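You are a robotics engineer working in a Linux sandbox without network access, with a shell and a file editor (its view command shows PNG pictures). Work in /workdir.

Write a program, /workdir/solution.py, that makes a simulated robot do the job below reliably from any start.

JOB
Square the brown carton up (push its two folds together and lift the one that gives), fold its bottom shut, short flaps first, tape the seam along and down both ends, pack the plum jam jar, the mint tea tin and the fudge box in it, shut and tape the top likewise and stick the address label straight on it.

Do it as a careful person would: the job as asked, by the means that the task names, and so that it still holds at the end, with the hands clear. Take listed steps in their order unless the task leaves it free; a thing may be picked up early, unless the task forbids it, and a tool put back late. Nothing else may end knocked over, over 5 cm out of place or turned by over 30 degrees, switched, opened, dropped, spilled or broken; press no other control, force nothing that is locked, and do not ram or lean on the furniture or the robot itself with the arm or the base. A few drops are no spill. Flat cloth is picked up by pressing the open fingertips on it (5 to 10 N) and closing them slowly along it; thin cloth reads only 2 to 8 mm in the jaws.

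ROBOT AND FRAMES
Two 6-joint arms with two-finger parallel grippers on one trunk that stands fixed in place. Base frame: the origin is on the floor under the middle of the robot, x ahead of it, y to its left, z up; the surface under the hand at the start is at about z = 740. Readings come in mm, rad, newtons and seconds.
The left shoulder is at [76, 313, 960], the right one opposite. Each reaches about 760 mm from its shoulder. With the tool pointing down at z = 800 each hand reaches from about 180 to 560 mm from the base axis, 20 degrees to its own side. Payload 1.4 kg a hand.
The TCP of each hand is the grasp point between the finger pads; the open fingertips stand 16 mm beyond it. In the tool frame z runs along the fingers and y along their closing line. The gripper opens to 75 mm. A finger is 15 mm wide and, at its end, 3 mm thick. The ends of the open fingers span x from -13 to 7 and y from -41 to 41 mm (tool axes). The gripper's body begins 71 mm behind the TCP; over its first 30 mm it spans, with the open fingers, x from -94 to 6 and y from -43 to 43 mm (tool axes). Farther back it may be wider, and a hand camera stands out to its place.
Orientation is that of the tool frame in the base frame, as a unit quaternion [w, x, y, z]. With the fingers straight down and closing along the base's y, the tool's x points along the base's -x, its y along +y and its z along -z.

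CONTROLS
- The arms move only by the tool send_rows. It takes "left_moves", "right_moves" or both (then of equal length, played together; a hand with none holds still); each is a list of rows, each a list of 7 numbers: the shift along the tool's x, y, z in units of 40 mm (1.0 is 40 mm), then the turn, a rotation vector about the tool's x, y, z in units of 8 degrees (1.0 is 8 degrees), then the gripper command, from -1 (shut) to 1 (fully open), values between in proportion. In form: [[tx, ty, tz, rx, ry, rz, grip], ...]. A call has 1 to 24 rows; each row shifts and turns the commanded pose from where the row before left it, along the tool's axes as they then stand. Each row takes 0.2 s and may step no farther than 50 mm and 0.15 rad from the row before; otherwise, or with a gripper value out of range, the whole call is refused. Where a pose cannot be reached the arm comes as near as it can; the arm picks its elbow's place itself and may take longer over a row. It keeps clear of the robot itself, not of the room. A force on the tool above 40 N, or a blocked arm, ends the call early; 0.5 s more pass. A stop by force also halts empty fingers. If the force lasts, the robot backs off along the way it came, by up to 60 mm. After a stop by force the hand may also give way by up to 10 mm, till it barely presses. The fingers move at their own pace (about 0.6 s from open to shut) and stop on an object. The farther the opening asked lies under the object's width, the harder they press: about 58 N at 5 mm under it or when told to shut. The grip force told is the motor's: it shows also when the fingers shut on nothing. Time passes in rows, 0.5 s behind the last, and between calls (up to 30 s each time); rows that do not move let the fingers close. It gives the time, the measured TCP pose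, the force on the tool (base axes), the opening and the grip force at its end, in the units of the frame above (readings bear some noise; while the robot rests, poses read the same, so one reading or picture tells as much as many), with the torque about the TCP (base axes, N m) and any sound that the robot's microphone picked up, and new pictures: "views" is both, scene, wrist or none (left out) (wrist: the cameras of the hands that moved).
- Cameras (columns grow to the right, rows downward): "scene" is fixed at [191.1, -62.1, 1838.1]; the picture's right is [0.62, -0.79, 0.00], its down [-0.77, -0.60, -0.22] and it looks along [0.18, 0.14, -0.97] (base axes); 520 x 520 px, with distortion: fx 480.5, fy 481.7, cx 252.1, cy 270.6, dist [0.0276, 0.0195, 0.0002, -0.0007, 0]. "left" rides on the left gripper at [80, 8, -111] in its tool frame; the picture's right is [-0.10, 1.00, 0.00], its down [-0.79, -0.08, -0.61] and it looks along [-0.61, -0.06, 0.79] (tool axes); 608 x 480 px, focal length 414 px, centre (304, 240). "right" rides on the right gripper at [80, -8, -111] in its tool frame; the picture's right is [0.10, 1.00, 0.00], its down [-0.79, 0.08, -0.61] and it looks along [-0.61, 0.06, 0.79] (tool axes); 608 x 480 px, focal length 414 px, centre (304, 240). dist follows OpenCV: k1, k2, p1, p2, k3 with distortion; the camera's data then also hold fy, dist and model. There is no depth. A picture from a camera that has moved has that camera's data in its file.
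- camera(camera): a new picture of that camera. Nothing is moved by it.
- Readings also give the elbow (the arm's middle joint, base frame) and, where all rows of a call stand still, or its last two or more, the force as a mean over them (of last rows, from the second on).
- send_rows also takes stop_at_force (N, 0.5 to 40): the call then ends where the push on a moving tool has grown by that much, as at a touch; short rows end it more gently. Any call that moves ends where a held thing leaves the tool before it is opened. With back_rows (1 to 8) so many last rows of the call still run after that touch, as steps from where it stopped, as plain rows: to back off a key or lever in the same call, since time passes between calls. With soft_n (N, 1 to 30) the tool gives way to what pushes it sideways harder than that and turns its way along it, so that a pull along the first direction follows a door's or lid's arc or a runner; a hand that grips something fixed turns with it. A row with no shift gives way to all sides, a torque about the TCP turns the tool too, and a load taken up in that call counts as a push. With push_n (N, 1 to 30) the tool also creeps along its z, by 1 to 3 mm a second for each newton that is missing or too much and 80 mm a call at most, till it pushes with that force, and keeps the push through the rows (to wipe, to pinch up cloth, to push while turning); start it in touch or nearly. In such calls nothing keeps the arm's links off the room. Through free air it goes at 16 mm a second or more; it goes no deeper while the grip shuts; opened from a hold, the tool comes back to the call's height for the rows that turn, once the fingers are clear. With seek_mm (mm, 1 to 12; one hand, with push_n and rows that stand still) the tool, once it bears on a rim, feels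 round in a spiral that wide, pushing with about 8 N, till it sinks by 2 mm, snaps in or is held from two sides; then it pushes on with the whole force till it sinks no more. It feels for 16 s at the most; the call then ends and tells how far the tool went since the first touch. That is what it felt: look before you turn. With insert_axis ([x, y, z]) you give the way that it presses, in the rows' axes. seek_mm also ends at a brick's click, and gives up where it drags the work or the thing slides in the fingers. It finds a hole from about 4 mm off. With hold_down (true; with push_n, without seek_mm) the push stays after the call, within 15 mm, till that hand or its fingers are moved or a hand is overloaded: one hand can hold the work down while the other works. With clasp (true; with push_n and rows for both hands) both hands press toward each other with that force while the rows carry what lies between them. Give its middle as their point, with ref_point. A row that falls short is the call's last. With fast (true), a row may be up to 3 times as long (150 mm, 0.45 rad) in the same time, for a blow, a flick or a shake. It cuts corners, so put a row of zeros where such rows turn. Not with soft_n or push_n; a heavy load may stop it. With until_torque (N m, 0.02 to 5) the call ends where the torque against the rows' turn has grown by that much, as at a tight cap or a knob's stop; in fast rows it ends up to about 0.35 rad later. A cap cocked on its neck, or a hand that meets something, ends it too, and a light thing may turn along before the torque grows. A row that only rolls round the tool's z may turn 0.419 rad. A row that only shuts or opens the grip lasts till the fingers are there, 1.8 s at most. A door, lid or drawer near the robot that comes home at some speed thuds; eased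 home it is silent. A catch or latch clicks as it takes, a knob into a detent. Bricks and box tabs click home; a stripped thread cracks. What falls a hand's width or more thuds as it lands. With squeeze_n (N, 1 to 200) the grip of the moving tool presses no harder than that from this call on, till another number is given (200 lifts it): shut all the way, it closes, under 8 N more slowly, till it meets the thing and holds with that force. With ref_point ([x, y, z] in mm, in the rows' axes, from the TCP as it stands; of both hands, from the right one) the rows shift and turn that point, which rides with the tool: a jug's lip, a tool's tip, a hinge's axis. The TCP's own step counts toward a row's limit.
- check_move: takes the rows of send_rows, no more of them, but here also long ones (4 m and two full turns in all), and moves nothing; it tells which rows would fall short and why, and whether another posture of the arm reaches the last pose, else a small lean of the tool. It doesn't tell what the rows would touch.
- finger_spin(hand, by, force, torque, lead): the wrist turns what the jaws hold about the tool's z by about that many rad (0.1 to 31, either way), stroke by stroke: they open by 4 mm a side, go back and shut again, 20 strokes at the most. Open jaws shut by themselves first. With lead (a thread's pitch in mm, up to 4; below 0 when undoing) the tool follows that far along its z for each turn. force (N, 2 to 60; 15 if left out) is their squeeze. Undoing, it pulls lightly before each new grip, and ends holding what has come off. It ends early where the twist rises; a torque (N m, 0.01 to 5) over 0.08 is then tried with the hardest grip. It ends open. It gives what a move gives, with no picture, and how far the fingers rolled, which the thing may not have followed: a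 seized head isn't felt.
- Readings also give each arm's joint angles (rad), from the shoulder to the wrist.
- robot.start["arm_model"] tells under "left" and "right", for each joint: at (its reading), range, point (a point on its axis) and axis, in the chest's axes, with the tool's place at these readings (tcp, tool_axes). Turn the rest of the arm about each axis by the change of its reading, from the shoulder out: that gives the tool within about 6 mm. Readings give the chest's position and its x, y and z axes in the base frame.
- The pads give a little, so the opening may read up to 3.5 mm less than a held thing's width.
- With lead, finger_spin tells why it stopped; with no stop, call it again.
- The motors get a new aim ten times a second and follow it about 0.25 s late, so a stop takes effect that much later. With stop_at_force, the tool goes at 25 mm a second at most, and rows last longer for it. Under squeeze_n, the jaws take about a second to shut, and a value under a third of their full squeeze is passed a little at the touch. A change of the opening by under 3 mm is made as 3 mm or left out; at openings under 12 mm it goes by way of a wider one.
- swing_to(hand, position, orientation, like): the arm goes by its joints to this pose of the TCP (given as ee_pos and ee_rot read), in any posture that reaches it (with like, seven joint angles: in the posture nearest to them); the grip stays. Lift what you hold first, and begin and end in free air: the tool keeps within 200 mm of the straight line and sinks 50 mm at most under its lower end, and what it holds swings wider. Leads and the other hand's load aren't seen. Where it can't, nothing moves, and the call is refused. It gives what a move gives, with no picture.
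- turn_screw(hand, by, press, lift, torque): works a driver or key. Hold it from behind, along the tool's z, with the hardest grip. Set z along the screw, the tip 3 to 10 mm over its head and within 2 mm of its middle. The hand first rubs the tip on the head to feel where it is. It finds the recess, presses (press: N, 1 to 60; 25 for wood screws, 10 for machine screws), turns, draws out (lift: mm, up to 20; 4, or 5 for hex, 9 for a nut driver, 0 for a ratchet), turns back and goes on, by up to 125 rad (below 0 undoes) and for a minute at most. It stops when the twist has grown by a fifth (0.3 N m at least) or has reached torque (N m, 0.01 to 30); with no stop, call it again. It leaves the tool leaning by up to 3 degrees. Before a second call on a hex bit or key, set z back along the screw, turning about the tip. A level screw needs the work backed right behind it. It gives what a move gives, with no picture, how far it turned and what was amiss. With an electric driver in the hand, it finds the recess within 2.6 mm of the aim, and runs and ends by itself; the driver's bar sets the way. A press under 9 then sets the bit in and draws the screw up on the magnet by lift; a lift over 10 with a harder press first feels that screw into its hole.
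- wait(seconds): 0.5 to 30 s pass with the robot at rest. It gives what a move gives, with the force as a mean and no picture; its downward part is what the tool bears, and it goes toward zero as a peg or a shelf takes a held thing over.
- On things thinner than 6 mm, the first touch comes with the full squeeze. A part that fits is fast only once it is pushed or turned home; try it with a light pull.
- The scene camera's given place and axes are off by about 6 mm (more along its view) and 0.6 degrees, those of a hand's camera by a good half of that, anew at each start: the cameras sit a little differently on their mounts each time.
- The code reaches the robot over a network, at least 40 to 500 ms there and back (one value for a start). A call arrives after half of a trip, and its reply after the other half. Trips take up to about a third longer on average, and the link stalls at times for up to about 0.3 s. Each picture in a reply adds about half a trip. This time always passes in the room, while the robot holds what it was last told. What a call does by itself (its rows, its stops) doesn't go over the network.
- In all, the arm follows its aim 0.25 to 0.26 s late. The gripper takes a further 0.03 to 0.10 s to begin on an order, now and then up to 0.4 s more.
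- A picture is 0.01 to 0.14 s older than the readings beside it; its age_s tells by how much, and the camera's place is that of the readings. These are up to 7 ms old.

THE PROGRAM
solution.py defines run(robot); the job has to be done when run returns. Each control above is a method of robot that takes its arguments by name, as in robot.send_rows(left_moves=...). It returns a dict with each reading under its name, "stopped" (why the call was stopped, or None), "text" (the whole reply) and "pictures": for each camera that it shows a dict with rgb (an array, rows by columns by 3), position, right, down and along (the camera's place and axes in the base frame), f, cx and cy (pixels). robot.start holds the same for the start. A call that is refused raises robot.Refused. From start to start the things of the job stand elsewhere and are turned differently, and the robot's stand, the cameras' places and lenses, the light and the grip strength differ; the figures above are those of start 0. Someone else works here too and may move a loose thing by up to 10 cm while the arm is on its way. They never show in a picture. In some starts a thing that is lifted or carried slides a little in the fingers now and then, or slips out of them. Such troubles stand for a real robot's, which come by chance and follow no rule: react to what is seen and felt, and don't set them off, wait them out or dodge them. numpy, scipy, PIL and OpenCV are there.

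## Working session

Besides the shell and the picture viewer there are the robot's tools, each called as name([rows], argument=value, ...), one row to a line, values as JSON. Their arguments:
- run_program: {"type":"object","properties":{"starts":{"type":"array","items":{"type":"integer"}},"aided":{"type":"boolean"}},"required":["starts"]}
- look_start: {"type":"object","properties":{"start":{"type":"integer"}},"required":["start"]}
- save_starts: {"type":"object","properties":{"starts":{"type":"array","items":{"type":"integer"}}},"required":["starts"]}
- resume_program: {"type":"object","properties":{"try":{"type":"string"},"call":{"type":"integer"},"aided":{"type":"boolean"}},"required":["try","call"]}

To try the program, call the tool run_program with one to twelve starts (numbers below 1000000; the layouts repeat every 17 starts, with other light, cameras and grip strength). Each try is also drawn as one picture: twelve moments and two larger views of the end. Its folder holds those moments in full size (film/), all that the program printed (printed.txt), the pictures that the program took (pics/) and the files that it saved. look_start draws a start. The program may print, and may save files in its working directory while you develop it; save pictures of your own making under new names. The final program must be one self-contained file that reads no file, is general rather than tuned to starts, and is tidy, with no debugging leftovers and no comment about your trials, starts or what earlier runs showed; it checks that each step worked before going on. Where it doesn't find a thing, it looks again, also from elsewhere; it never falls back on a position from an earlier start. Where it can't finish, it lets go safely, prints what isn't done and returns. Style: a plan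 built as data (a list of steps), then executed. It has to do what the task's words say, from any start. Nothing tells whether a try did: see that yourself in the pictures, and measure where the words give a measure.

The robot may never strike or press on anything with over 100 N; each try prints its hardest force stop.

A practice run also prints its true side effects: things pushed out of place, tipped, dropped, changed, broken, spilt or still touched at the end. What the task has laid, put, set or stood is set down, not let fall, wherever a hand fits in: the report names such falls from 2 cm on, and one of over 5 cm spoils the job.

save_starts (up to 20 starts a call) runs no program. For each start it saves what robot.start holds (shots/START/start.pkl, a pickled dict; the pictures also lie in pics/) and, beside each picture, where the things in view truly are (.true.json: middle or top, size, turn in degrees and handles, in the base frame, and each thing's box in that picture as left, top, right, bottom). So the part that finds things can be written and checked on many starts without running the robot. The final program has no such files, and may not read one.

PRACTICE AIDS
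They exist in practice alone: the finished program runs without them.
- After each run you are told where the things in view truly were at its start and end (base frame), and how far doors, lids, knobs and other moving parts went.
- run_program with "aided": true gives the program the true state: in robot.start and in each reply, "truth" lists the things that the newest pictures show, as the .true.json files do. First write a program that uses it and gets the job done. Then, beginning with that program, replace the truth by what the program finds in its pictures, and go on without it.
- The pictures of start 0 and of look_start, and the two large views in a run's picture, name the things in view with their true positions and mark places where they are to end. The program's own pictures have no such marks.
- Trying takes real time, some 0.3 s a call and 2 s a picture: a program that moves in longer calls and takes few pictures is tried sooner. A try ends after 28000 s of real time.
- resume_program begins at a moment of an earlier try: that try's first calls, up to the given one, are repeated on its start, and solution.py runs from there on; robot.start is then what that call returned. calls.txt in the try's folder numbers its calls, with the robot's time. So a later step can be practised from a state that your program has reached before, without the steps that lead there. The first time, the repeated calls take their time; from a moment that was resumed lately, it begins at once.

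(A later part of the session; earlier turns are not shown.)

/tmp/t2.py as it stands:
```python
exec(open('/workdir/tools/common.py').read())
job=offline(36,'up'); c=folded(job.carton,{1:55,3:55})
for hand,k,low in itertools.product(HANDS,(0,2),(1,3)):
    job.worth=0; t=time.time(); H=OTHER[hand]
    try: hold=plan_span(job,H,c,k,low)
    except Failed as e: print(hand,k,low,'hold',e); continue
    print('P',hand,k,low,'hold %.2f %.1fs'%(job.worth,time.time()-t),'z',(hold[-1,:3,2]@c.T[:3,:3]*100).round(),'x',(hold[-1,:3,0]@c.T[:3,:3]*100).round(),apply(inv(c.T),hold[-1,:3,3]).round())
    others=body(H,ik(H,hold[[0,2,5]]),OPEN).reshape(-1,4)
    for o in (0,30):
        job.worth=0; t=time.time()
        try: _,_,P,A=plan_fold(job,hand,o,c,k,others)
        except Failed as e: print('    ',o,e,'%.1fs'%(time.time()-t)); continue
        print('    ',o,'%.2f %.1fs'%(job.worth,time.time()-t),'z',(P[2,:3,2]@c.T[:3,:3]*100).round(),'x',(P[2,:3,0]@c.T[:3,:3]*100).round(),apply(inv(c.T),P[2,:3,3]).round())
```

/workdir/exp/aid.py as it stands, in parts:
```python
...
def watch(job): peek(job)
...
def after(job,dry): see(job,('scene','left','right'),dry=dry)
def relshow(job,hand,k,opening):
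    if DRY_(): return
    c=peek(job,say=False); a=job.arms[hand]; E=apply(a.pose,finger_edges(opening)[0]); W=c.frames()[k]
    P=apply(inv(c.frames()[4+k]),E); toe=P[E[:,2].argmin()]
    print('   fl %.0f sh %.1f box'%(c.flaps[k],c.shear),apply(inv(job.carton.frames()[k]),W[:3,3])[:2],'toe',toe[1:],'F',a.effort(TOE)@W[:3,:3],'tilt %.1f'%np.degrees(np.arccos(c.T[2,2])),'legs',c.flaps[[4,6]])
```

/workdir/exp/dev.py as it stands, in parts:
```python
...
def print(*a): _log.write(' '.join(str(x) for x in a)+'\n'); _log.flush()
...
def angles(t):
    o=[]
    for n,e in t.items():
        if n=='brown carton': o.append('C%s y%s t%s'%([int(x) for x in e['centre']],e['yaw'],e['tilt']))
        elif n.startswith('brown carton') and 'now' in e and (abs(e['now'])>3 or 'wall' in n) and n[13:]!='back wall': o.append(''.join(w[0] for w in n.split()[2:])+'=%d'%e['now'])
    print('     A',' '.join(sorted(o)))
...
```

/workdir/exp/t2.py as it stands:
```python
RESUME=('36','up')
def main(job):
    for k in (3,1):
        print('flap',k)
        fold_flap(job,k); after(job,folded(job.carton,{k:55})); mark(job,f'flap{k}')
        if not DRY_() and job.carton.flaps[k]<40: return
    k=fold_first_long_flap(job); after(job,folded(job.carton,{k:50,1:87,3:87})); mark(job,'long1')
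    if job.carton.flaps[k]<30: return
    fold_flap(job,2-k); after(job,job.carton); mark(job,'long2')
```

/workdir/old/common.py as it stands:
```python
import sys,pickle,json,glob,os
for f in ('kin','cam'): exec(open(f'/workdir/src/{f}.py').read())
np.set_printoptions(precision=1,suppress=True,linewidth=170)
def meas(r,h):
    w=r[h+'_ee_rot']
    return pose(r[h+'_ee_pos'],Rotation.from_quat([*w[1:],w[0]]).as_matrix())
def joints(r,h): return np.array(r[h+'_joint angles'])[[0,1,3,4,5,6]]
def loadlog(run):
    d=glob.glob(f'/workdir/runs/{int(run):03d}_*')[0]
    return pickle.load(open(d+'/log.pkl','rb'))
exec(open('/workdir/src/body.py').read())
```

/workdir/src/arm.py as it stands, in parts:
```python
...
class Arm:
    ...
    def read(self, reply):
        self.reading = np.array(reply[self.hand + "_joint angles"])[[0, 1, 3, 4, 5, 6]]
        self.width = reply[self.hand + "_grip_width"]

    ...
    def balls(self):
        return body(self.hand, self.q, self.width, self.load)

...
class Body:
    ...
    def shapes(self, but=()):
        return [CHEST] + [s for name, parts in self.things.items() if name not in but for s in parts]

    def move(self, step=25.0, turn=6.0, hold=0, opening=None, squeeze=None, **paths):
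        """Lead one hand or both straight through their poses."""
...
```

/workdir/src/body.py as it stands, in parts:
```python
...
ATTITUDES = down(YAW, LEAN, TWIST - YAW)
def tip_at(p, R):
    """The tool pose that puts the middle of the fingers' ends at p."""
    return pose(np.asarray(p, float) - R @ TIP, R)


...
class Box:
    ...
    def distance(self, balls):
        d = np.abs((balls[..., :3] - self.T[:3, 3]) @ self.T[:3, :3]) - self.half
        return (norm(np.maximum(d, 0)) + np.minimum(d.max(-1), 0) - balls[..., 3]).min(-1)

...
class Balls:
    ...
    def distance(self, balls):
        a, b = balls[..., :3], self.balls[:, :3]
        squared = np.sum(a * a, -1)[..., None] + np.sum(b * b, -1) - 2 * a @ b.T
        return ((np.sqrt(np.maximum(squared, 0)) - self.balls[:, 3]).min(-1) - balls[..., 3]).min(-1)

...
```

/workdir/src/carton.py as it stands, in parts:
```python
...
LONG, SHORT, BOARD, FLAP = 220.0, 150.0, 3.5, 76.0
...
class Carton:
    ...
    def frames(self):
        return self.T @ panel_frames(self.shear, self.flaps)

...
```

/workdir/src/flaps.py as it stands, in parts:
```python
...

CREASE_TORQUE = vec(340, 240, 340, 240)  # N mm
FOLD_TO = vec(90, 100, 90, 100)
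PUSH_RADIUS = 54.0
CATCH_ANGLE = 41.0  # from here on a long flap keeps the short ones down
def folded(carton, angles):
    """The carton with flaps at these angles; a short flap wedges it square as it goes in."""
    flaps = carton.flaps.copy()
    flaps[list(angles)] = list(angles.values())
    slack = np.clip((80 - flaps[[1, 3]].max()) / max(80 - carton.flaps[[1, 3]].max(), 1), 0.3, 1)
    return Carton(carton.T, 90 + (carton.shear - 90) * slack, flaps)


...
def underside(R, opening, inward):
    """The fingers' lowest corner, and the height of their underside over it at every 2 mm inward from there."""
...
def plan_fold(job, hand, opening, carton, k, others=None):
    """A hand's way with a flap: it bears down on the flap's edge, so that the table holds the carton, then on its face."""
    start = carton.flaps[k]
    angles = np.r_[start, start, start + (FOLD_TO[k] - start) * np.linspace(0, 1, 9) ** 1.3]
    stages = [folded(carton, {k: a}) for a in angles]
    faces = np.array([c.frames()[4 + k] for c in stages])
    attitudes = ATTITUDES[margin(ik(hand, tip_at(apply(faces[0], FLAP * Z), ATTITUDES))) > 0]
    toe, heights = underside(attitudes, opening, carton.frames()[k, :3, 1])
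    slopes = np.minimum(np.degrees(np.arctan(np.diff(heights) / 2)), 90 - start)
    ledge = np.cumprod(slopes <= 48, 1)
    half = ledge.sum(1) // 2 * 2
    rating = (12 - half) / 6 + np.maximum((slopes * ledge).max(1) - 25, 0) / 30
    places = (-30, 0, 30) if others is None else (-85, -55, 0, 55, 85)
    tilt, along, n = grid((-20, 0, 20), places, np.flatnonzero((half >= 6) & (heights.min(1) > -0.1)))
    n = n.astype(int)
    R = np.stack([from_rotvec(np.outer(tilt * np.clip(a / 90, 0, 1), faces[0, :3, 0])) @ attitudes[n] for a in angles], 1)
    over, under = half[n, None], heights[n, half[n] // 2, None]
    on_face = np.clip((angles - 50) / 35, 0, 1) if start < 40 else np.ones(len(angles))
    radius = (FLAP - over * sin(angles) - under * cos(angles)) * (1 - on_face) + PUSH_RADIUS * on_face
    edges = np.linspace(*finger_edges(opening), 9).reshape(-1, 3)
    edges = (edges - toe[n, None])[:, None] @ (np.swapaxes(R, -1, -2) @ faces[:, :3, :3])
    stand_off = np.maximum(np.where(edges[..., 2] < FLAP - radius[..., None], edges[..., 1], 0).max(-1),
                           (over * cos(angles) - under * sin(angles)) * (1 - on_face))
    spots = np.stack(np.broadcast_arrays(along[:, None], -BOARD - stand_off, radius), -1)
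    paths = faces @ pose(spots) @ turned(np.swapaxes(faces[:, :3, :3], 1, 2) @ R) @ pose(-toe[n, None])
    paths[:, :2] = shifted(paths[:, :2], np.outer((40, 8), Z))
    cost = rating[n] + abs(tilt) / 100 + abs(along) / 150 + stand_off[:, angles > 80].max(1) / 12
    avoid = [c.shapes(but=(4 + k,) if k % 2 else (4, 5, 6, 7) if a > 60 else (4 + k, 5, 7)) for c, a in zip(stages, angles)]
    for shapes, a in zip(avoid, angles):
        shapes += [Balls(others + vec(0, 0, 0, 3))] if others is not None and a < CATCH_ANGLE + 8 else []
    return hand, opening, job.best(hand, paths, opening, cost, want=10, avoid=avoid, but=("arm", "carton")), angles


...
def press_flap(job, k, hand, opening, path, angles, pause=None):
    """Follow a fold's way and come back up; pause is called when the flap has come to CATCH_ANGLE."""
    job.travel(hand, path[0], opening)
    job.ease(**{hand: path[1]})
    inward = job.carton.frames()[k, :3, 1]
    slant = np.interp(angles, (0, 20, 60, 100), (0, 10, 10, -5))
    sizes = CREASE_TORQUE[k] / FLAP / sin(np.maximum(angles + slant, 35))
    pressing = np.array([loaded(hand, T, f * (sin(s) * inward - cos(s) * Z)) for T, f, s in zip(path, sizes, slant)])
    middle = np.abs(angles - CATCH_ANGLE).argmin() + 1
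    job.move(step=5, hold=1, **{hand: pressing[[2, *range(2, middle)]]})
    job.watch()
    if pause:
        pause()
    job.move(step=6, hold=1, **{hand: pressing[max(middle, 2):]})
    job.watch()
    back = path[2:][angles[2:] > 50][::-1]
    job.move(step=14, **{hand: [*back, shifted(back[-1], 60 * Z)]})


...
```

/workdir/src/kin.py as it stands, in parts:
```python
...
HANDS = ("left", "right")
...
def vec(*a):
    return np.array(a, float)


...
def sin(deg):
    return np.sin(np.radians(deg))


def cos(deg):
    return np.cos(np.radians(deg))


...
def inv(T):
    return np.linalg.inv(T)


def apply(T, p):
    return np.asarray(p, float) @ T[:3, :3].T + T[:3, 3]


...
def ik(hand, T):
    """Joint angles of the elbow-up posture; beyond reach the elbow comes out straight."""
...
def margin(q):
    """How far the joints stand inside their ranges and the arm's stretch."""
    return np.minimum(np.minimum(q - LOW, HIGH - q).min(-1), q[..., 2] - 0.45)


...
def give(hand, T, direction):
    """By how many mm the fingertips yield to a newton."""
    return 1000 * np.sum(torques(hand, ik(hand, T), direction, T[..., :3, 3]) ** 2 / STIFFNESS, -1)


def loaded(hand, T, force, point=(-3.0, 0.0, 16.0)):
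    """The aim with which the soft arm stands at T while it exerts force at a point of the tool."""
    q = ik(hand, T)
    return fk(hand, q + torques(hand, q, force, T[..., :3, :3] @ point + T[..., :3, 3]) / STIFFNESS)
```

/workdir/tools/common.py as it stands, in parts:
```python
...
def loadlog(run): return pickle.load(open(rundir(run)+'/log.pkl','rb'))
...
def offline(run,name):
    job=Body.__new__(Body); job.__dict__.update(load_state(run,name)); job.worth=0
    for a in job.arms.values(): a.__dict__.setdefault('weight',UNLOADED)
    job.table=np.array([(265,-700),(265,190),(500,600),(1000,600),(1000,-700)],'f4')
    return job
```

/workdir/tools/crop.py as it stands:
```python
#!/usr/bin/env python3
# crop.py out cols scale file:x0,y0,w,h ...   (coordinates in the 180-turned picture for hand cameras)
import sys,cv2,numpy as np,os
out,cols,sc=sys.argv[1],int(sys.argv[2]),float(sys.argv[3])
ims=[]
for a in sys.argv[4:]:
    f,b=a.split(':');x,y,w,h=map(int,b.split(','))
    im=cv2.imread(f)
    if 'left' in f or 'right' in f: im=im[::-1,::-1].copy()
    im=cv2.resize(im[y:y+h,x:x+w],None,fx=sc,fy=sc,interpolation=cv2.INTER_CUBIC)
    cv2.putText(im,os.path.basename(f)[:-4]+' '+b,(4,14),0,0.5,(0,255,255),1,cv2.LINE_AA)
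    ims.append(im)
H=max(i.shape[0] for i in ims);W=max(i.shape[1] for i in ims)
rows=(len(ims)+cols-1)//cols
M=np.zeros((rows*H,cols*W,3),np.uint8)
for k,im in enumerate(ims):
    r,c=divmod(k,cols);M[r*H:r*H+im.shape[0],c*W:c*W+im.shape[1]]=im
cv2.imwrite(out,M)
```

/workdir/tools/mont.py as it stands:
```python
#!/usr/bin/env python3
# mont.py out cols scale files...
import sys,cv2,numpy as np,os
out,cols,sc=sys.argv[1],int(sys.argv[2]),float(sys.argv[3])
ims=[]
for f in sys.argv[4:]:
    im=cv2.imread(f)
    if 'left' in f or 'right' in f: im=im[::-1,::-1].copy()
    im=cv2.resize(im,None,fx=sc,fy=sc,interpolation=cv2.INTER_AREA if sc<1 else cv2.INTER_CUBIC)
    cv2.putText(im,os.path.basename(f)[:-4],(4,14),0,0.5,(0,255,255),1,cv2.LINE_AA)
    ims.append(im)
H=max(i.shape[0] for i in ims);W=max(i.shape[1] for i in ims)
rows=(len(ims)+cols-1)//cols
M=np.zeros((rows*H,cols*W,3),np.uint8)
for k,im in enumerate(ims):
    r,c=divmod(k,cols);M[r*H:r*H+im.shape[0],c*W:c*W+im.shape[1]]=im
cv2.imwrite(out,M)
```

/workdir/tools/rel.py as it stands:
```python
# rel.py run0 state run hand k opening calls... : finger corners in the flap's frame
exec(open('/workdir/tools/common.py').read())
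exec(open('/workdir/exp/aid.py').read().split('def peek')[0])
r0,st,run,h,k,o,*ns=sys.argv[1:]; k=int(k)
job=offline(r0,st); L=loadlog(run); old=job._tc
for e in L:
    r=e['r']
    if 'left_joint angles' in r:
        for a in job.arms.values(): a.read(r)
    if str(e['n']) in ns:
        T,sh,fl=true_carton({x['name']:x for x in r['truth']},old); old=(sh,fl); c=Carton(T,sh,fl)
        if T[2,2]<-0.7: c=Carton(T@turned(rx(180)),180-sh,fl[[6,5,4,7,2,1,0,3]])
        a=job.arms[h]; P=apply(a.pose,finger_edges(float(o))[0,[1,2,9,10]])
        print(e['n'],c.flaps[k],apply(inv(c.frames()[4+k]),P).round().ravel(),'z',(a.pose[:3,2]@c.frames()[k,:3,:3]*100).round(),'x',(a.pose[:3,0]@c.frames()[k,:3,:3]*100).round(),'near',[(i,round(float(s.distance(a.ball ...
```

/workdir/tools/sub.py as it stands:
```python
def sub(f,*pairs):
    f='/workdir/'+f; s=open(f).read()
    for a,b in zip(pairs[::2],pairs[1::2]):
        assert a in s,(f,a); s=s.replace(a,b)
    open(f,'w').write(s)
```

View /tmp/m.png

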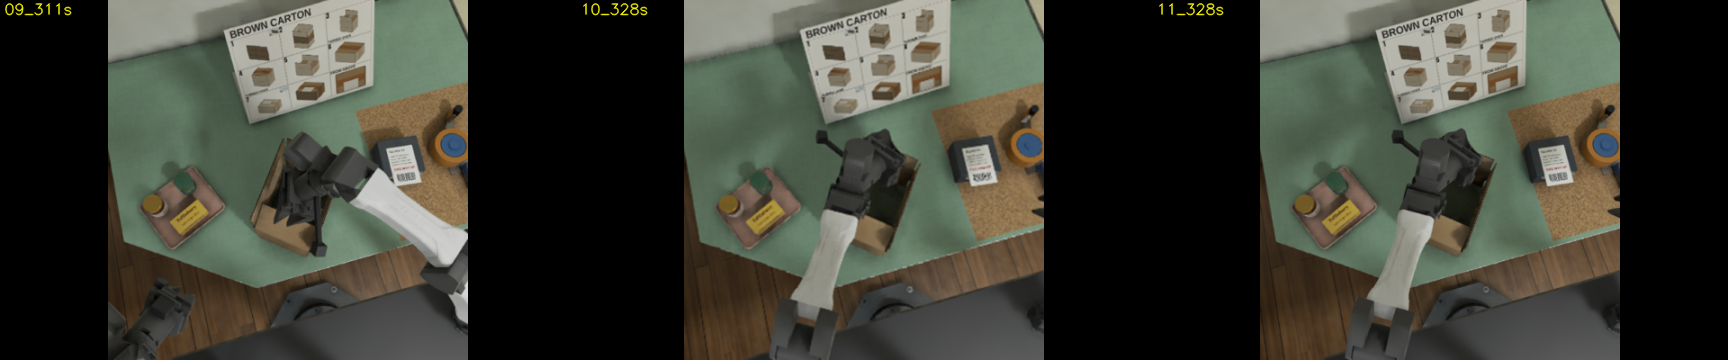

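```bash
cd /workdir && python3 - <<'E'
exec(open('tools/sub.py').read())
sub('src/flaps.py',
"""CREASE_TORQUE = vec(340, 240, 340, 240)  # N mm
FOLD_TO = vec(90, 100, 90, 100)
PUSH_RADIUS = 54.0""","""FOLD_FORCE = vec(11, 8.5, 11, 8.5)
FOLD_TO = vec(90, 106, 90, 106)
PUSH_RADIUS = 56.0""",
"np.linspace(0, 1, 9) ** 1.3]","np.linspace(0, 1, 10) ** 1.2]",
"""    attitudes = ATTITUDES[margin(ik(hand, tip_at(apply(faces[0], FLAP * Z), ATTITUDES))) > 0]
""","""    poses = tip_at(apply(faces[0], FLAP * Z), ATTITUDES)
    sink = give(hand, poses, Z) * FOLD_FORCE[k]
    usable = (margin(ik(hand, poses)) > 0) & (sink < 90)
    attitudes = ATTITUDES[usable]
""",
"ledge = np.cumprod(slopes <= 48, 1)","ledge = np.cumprod(slopes <= 40, 1)",
"np.maximum((slopes * ledge).max(1) - 25, 0) / 30","np.maximum((slopes * ledge).max(1) - 20, 0) / 20 + sink[usable] / 120",
"np.clip((angles - 50) / 35, 0, 1) if start < 40 else","np.clip((angles - 74) / 26, 0, 1) if start < 66 else",
" + stand_off[:, angles > 80].max(1) / 12"," + stand_off[:, -1] / 12\n    cost += np.sum((stand_off < 0.5) & (angles < 68), 1) / 2",
"""    inward = job.carton.frames()[k, :3, 1]
    slant = np.interp(angles, (0, 20, 60, 100), (0, 10, 10, -5))
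    sizes = CREASE_TORQUE[k] / FLAP / sin(np.maximum(angles + slant, 35))
    pressing = np.array([loaded(hand, T, f * (sin(s) * inward - cos(s) * Z)) for T, f, s in zip(path, sizes, slant)])
""","""    shares = np.interp(angles, (28, 55, 80), (1, 0.65, 0.45)) * np.clip((angles - angles[0] + 8) / (angles[0] + 8), 0, 1)
    pressing = np.array([loaded(hand, T, -share * FOLD_FORCE[k] * Z) for T, share in zip(path, shares)])
""","job.move(step=5, hold=1, **{hand: pressing[[2, *range(2, middle)]]})","job.move(step=7, hold=1, **{hand: pressing[[2, *range(2, middle)]]})",
"""    job.watch()
    if pause:""","""    relshow(job,hand,k,opening)
    if pause:""","""pressing[max(middle, 2):]})
    job.watch()""","""pressing[max(middle, 2):]})
    relshow(job,hand,k,opening)""")
E
cat > /tmp/t.py <<'E'
exec(open('/workdir/tools/common.py').read())
job=offline(36,'up'); c=job.carton
for k in (3,1,0,2):
  for hand,o in itertools.product(HANDS,(0,30)):
        job.worth=0; t=time.time()
        try: _,_,P,A=plan_fold(job,hand,o,c,k)
        except Failed as e: print(k,hand,o,e); continue
        W=c.frames()[k]
        print(k,hand,o,'%.2f'%(job.worth),'z',(P[2,:3,2]@W[:3,:3]*100).round(),(P[-1,:3,2]@W[:3,:3]*100).round(),'x',(P[2,:3,0]@W[:3,:3]*100).round(),underside(P[2:3,:3,:3],o,W[:3,1])[1][0].round().astype(int),'give %.1f'%give(hand,P[2],Z))
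  c=folded(c,{k:55})
E
python3 /tmp/t.py; python3 /tmp/t2.py
```

```text
3 left 0 -1.25 z [ -7.  33. -94.] [ -7.  33. -94.] x [ 37. -87. -34.] [ 0  0  1  2  3  3  4  7 12 16 20 25 29] give 2.7
3 left 30 -0.54 z [  2.  34. -94.] [  2.  34. -94.] x [-30. -89. -33.] [ 0  1  1  2  3  3  4  5  5  6  7  9 13] give 2.7
3 right 0 -0.57 z [-35. -54. -77.] [-35. -54. -77.] x [ 45. -81.  37.] [0 0 1 1 2 2 2 3 3 3 4 4 5] give 5.7
3 right 30 -0.37 z [-35. -54. -77.] [-35. -54. -77.] x [ 45. -81.  37.] [0 0 1 1 2 2 2 3 3 3 4 4 5] give 5.5
1 left 0 -1.80 z [ 29. -71. -64.] [ 29. -45. -85.] x [-96. -21. -20.] [ 0  1  2  3  4  5  5  6  7  8  9 10 11] give 9.8
1 left 30 -1.34 z [-10. -76. -64.] [-10. -49. -86.] x [ 98. -19.   7.] [0 1 1 2 2 3 4 4 5 6 6 7 7] give 10.5
1 right 0 -0.98 z [ 39. -51. -77.] [ 39. -22. -90.] x [-70. -70.  11.] [0 1 1 2 3 4 4 5 6 6 7 8 9] give 6.4
1 right 30 -0.81 z [ 46. -61. -64.] [ 46. -35. -81.] x [-85. -51. -13.] [0 1 1 2 2 3 4 5 6 7 7 8 9] give 6.9
0 left 0 -0.59 z [ 72. -61. -34.] [ 72. -61. -34.] x [-58. -26. -77.] [0 0 1 1 2 2 3 3 3 4 4 5 5] give 6.8
0 left 30 -0.48 z [ 50. -71. -50.] [ 50. -71. -50.] x [-81. -17. -56.] [0 1 1 2 3 3 4 5 5 6 6 7 8] give 5.5
0 right 0 -0.63 z [ 81.  29. -50.] [ 81.  29. -50.] x [ 38. -92.   8.] [0 1 1 2 3 3 4 5 5 6 7 8 8] give 4.5
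0 right 30 -0.43 z [ 81.  29. -50.] [ 81.  29. -50.] x [ 38. -92.   8.] [0 1 1 2 3 3 4 5 5 6 7 8 8] give 4.6
2 left 0 -0.46 z [-33. -69. -64.] [-33. -69. -64.] x [ 91. -42.  -0.] [0 0 0 0 1 2 2 3 4 4 5 5 6] give 5.2
2 left 30 -0.46 z [-33. -69. -64.] [-33. -69. -64.] x [ 91. -42.  -0.] [0 0 0 0 1 2 2 3 4 4 5 5 6] give 5.3
2 right 0 -0.68 z [-88. -32. -34.] [-88. -32. -34.] x [ 44. -29. -85.] [0 1 1 2 3 4 4 5 6 7 7 8 9] give 7.5
2 right 30 -0.62 z [-77. -54. -34.] [-77. -54. -34.] x [-35.  81. -47.] [0 0 1 1 2 2 2 3 3 4 4 4 5] give 7.2
left 0 1 hold no room or reach for the right hand
left 0 3 hold no room or reach for the right hand
P left 2 1 hold -2.35 0.1s z [-34.  48. -81.] x [-50. -82. -27.] [-39. -23.  39.]
     0 -1.25 0.3s z [ 63.  75. -17.] x [ 22. -39. -89.] [-91.  83. 135.]
     30 -1.13 0.2s z [ 63.  75. -17.] x [-31.   4. -95.] [-103.   93.  139.]
P left 2 3 hold -1.77 0.1s z [ 34.  38. -86.] x [ 43. -87. -22.] [ 33. -30.  41.]
     0 -4.87 0.5s z [ 45. -21. -87.] x [-28. -96.   9.] [-88.  85. 141.]
     30 -4.69 0.4s z [ 45. -21. -87.] x [-28. -96.   9.] [-75.  82. 149.]
right 0 1 hold no room or reach for the left hand
P right 0 3 hold -2.38 0.2s z [ 41. -40. -82.] x [ 35.  90. -27.] [35. 34. 39.]
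     0 -1.55 0.1s z [ 81.  29. -50.] x [ 38. -92.   8.] [-97. -99. 133.]
     30 -3.05 0.1s z [-17.  47. -87.] x [ 38. -78. -50.] [ 99. -91. 140.]
right 2 1 hold no room or reach for the left hand
P right 2 3 hold -2.47 0.2s z [ 37.  70. -61.] x [ 12. -69. -72.] [31. -9. 45.]
     0 -1.43 0.2s z [-56.  81. -17.] x [ -4. -24. -97.] [ 95.  81. 134.]
     30 -1.32 0.2s z [-56.  81. -17.] x [ 24.  -4. -97.] [109.  92. 137.]
```

```bash
cd /workdir && tools/b exp/t2.py 10
```

```text
resume 036_start10 call 139
```

resume_program(try="036_start10", call=139, aided=true)

```text
start 10: the program ran to its end; ended at 371 s after 48 calls; force stops 0; side effects: none; picture: runs/043_start10/film.png
truly, at the start (base frame, mm): brown carton middle [449.0, 54.0, 742.0], turned -93.0 degrees; plum jam jar middle [568.0, 406.0, 778.0], turned -66.0 degrees; brown carton inside top [404.0, 57.0, 818.0], turned -93.0 degrees; mint tea tin middle [611.0, 310.0, 779.0], turned -66.0 degrees; fudge box middle [513.0, 320.0, 764.0], turned -64.0 degrees; address label middle [485.0, -311.0, 815.0], turned -96.0 degrees; brown carton back bottom flap middle [352.0, -91.0, 751.0], turned to 0.0 degrees (shut 90.0, open 0.0); brown carton back wall middle [441.0, -95.0, 751.0], turned to 178.0 degrees (shut 90.0, open 0.0); brown carton front bottom flap middle [360.0, 59.0, 742.0], turned to 0.0 degrees (shut 90.0, open 0.0); brown carton left bottom flap middle [366.0, 94.0, 748.0], turned to 0.0 degrees (shut 90.0, open 0.0); brown carton left wall middle [451.0, 89.0, 748.0], turned to 2.0 degrees (shut 90.0, open 0.0); brown carton back top flap middle [530.0, -100.0, 751.0], turned to 0.0 degrees (shut 90.0, open 0.0); brown carton front top flap middle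 [538.0, 50.0, 742.0], turned to 0.0 degrees (shut 90.0, open 0.0); brown carton left top flap middle [536.0, 85.0, 748.0], turned to 0.0 degrees (shut 90.0, open 0.0); label feeder middle [511.0, -314.0, 777.0], turned -96.0 degrees
truly, at the end (base frame, mm): brown carton middle [392.0, -29.0, 866.0], turned -41.0 degrees; plum jam jar middle [568.0, 406.0, 778.0], turned -66.0 degrees; brown carton inside top [443.0, 29.0, 911.0], turned -41.0 degrees; mint tea tin middle [611.0, 310.0, 779.0], turned -66.0 degrees; fudge box middle [513.0, 320.0, 764.0], turned -64.0 degrees; address label middle [485.0, -311.0, 815.0], turned -96.0 degrees; brown carton left bottom flap middle [383.0, 81.0, 934.0], turned to 55.6 degrees (shut 90.0, open 0.0); brown carton back bottom flap middle [496.0, 87.0, 955.0], turned to -2.6 degrees (shut 90.0, open 0.0); brown carton front bottom flap middle [392.0, -29.0, 955.0], turned to -1.1 degrees (shut 90.0, open 0.0); brown carton left wall middle [360.0, 102.0, 866.0], turned to 89.2 degrees (shut 90.0, open 0.0); brown carton back wall middle [495.0, 86.0, 866.0], turned to 90.8 degrees (shut 90.0, open 0.0); brown carton right bottom flap middle [505.0, -25.0, 936.0], turned to 53.1 degrees (shut 90.0, open 0.0); brown carton left top flap middle [360.0, 102.0, 781.0], turned to 1.3 degrees (shut 90.0, open 0.0); brown carton right wall middle [528.0, -45.0, 866.0], turned to 89.2 degrees (shut 90.0, open 0.0); brown carton back top flap middle [492.0, 82.0, 778.0], turned to 7.1 degrees (shut 90.0, open 0.0); brown carton front top flap middle [389.0, -33.0, 778.0], turned to -7.6 degrees (shut 90.0, open 0.0)
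truly, parts that move: brown carton back bottom flap turns from 90 (shut) to 0 (open) degrees: 0 at the start, -2.6 to 0 on the way, -2.6 at the end; brown carton back wall turns from 90 (shut) to 0 (open) degrees: 178 at the start, 90.2 to 178 on the way, 90.8 at the end; brown carton front bottom flap turns from 90 (shut) to 0 (open) degrees: 0 at the start, -3.2 to 4.5 on the way, -1.1 at the end; brown carton left bottom flap turns from 90 (shut) to 0 (open) degrees: 0 at the start, 0 to 107.1 on the way, 55.6 at the end; brown carton left wall turns from 90 (shut) to 0 (open) degrees: 2 at the start, 2 to 89.8 on the way, 89.2 at the end; brown carton back top flap turns from 90 (shut) to 0 (open) degrees: 0 at the start, 0 to 18.2 on the way, 7.1 at the end; brown carton front top flap turns from 90 (shut) to 0 (open) degrees: 0 at the start, -20.1 to 2 on the way, -7.6 at the end; brown carton left top flap turns from 90 (shut) to 0 (open) degrees: 0 at the start, 0 to 1.4 on the way, 1.3 at the end
```

```bash
cd /workdir && cat $(tools/last)/out.txt
```

```text
flap 3
   fl 40 sh 82.4 box [-1.1 -0. ] toe [-9.2 68.1] F [-0.7 -0.7 -7.2] tilt 0.1 legs [1. 1.]
   fl 107 sh 87.4 box [-3.3  0.7] toe [-5.  57.9] F [-0.  -0.6 -3.7] tilt 0.1 legs [0.6 0.9]
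   152 T [436.4  33.7 866.3] z [  0.  -0. 100.] x [ 79. -61.  -0.] sh 87.3 fl [-1  0 -2 55  0  0  1  1]
== mark flap3 call 152 t 304.2 real 30
flap 1
   fl 30 sh 86.8 box [1.4 0.5] toe [-13.5  63.7] F [ 0.3  0.2 -7.6] tilt 0.1 legs [-0.   1.9]
   fl 103 sh 87.5 box [1.8 0.3] toe [-2.5 48.2] F [ 0.4 -0.5 -4. ] tilt 0.1 legs [-0.1  2. ]
   166 T [437.4  37.9 866.3] z [  0.  -0. 100.] x [ 79. -61.  -0.] sh 87.4 fl [-1 53 -2 55  0  0  1  1]
== mark flap1 call 166 t 329.3 real 59
   173 T [450.1  57.5 863.7] z [ -0.  -0. 100.] x [ 79. -62.  -0.] sh 89.8 fl [  4  53  -2  55 -17   0  15   1]
   fl -3 sh 89.8 box [  4.1 -26.6] toe [65.4 14.6] F [1.1 1.7 1.3] tilt 0.3 legs [-20.1  18.2]
   fl -3 sh 89.4 box [-5.   3.2] toe [57.4 -1.6] F [ 1.3  2.  -4.1] tilt 0.1 legs [-7.6  7. ]
   187 T [443.6  28.6 865.9] z [  0.  -0. 100.] x [ 75. -66.  -0.] sh 89.2 fl [-1 53 -2 55 -7  0  7  1]
== mark long1 call 187 t 370.5 real 112
```

```bash
cd /workdir && sed -n '/^167/,$p' $(tools/last)/trace.txt; python3 tools/crop.py /tmp/m.png 3 1.7 $(for f in $(ls runs/043*/pics/*scene.png | tail -5); do echo $f:130,180,290,260; done); python3 tools/rel.py 43 flap1 43 right 1 75 173;python3 tools/rel.py 43 flap1 43 right 3 75 173
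```

```text
167 travel:620 t334 l [ 292. 310.2 1030.7] F[-0. -0.2 -0.6] w30
168 travel:620 t338 r [ 402.8 39.2 1032.9] F[ 0. 1. -1.3] w75
169 fold_first_long_flap:1451 t339 r [402.6 39.8 991.8] F[-0.1 -0. -0.3] w75
170 fold_first_long_flap:1451 t341 r [400.7 39.6 971.6] F[-0.1 -0. -0.4] w75
171 fold_first_long_flap:1451 t342 r [404.6 43.6 970.9] F[-0.3 1. -3.1] w75
172 fold_first_long_flap:1452 t346 r [422.6 68.8 958. ] F[ -2. 3.5 -11.3] w74
174 travel:620 t349 l [ 427.3 179. 1034.8] F[-0.4 -0.5 1.4] w30
175 press_flap:1419 t351 l [ 426.7 178.6 1023.5] F[-0.3 -0.1 0. ] w30
176 press_flap:1419 t352 l [ 425.9 178.3 1011.6] F[0.4 0. 0.1] w30
177 press_flap:1419 t353 l [ 425.2 178.8 1005.7] F[ 0.7 0.1 -0.1] w30
178 press_flap:1423 t358 l [379.6 143.9 939.4] F[-1.9 -0.7 1.3] w29
180 let_go:1445 t362 r [ 398.3 38.1 1018.9] F[ 0.5 -0.2 1.4] w75
181 travel:620 t364 r [ 314.2 -309. 1023.3] F[-1.6 -1.3 4.1] w75
182 press_flap:1427 t367 l [378.3 121.8 923.8] F[-2.3 -0.7 -4.1] w29
184 press_flap:1430 t370 l [ 387.4 126.2 1029.2] F[-2.3 -0.3 0.1] w30
173 53.2 [ -1.  51. 179.   8.  43. 178. -17.  42. 100.  -8.  34.  99.] z [ 65.  27. -72.] x [-74.  46. -50.] near [(4, 2)]
173 55.7 [  0. -29.  75.  -9. -31.  83.  16.  43. 110.   7.  41. 118.] z [-65. -27. -72.] x [ 74. -46. -50.] near [(4, 2)]
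```

View /tmp/m.png

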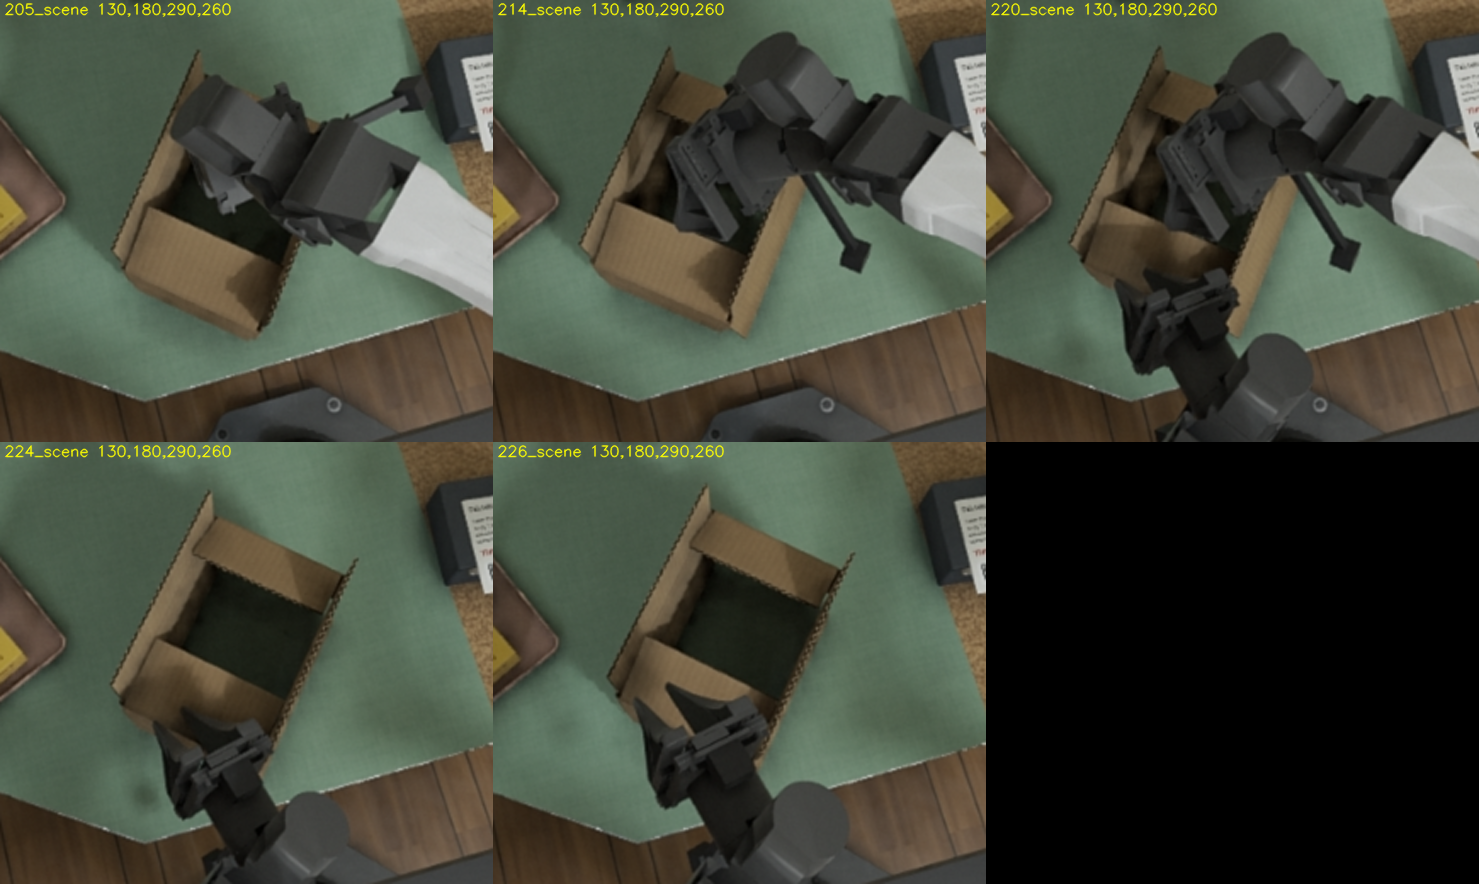

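```bash
cd /workdir && cat > /tmp/t.py <<'E'
exec(open('/workdir/tools/common.py').read())
job=offline(43,'flap1'); L=loadlog(43); c=job.carton
for n in (170,171):
    r=[e for e in L if e['n']==n][0]['r']; a=job.arms['right']; a.read(r)
    edge=apply(c.frames()[4],np.c_[np.linspace(-106,106,54),np.full(54,-1.7),np.full(54,76)])
    P=apply(inv(a.pose),edge); m=(abs(P[:,1])<65); print(n,P[m][::3].round().astype(int).tolist(), c.shapes()[4].distance(a.balls()))
# silhouette of left hand in run 38 side view
job=offline(36,'up'); L=loadlog(38)
r=[e for e in L if e['n']==145][0]['r']
for a in job.arms.values(): a.read(r)
import glob
E
python3 /tmp/t.py; ls runs/043*/pics/*left.png | tail -3;  python3 tools/mont.py /tmp/m.png 2 1.0 runs/038*/pics/186_left.png runs/038*/pics/185_right.png runs/036*/film/11*.png $(ls runs/043*/pics/*left.png | tail -2 | head -1)
```

```text
170 [[87, 55, -3], [81, 46, -7], [74, 36, -11], [68, 27, -15], [62, 17, -19], [56, 8, -23], [50, -2, -27], [44, -11, -32], [38, -20, -36], [31, -30, -40], [25, -39, -44], [19, -49, -48], [13, -58, -52]] 6.281078600243788
171 [[89, 57, -8], [83, 47, -12], [77, 37, -16], [71, 28, -20], [65, 18, -24], [59, 9, -29], [53, -1, -33], [47, -10, -37], [40, -20, -41], [34, -29, -45], [28, -39, -49], [22, -48, -53], [16, -58, -57]] 8.777675653907679
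runs/043_start10/pics/191_left.png
runs/043_start10/pics/206_left.png
runs/043_start10/pics/227_left.png
```

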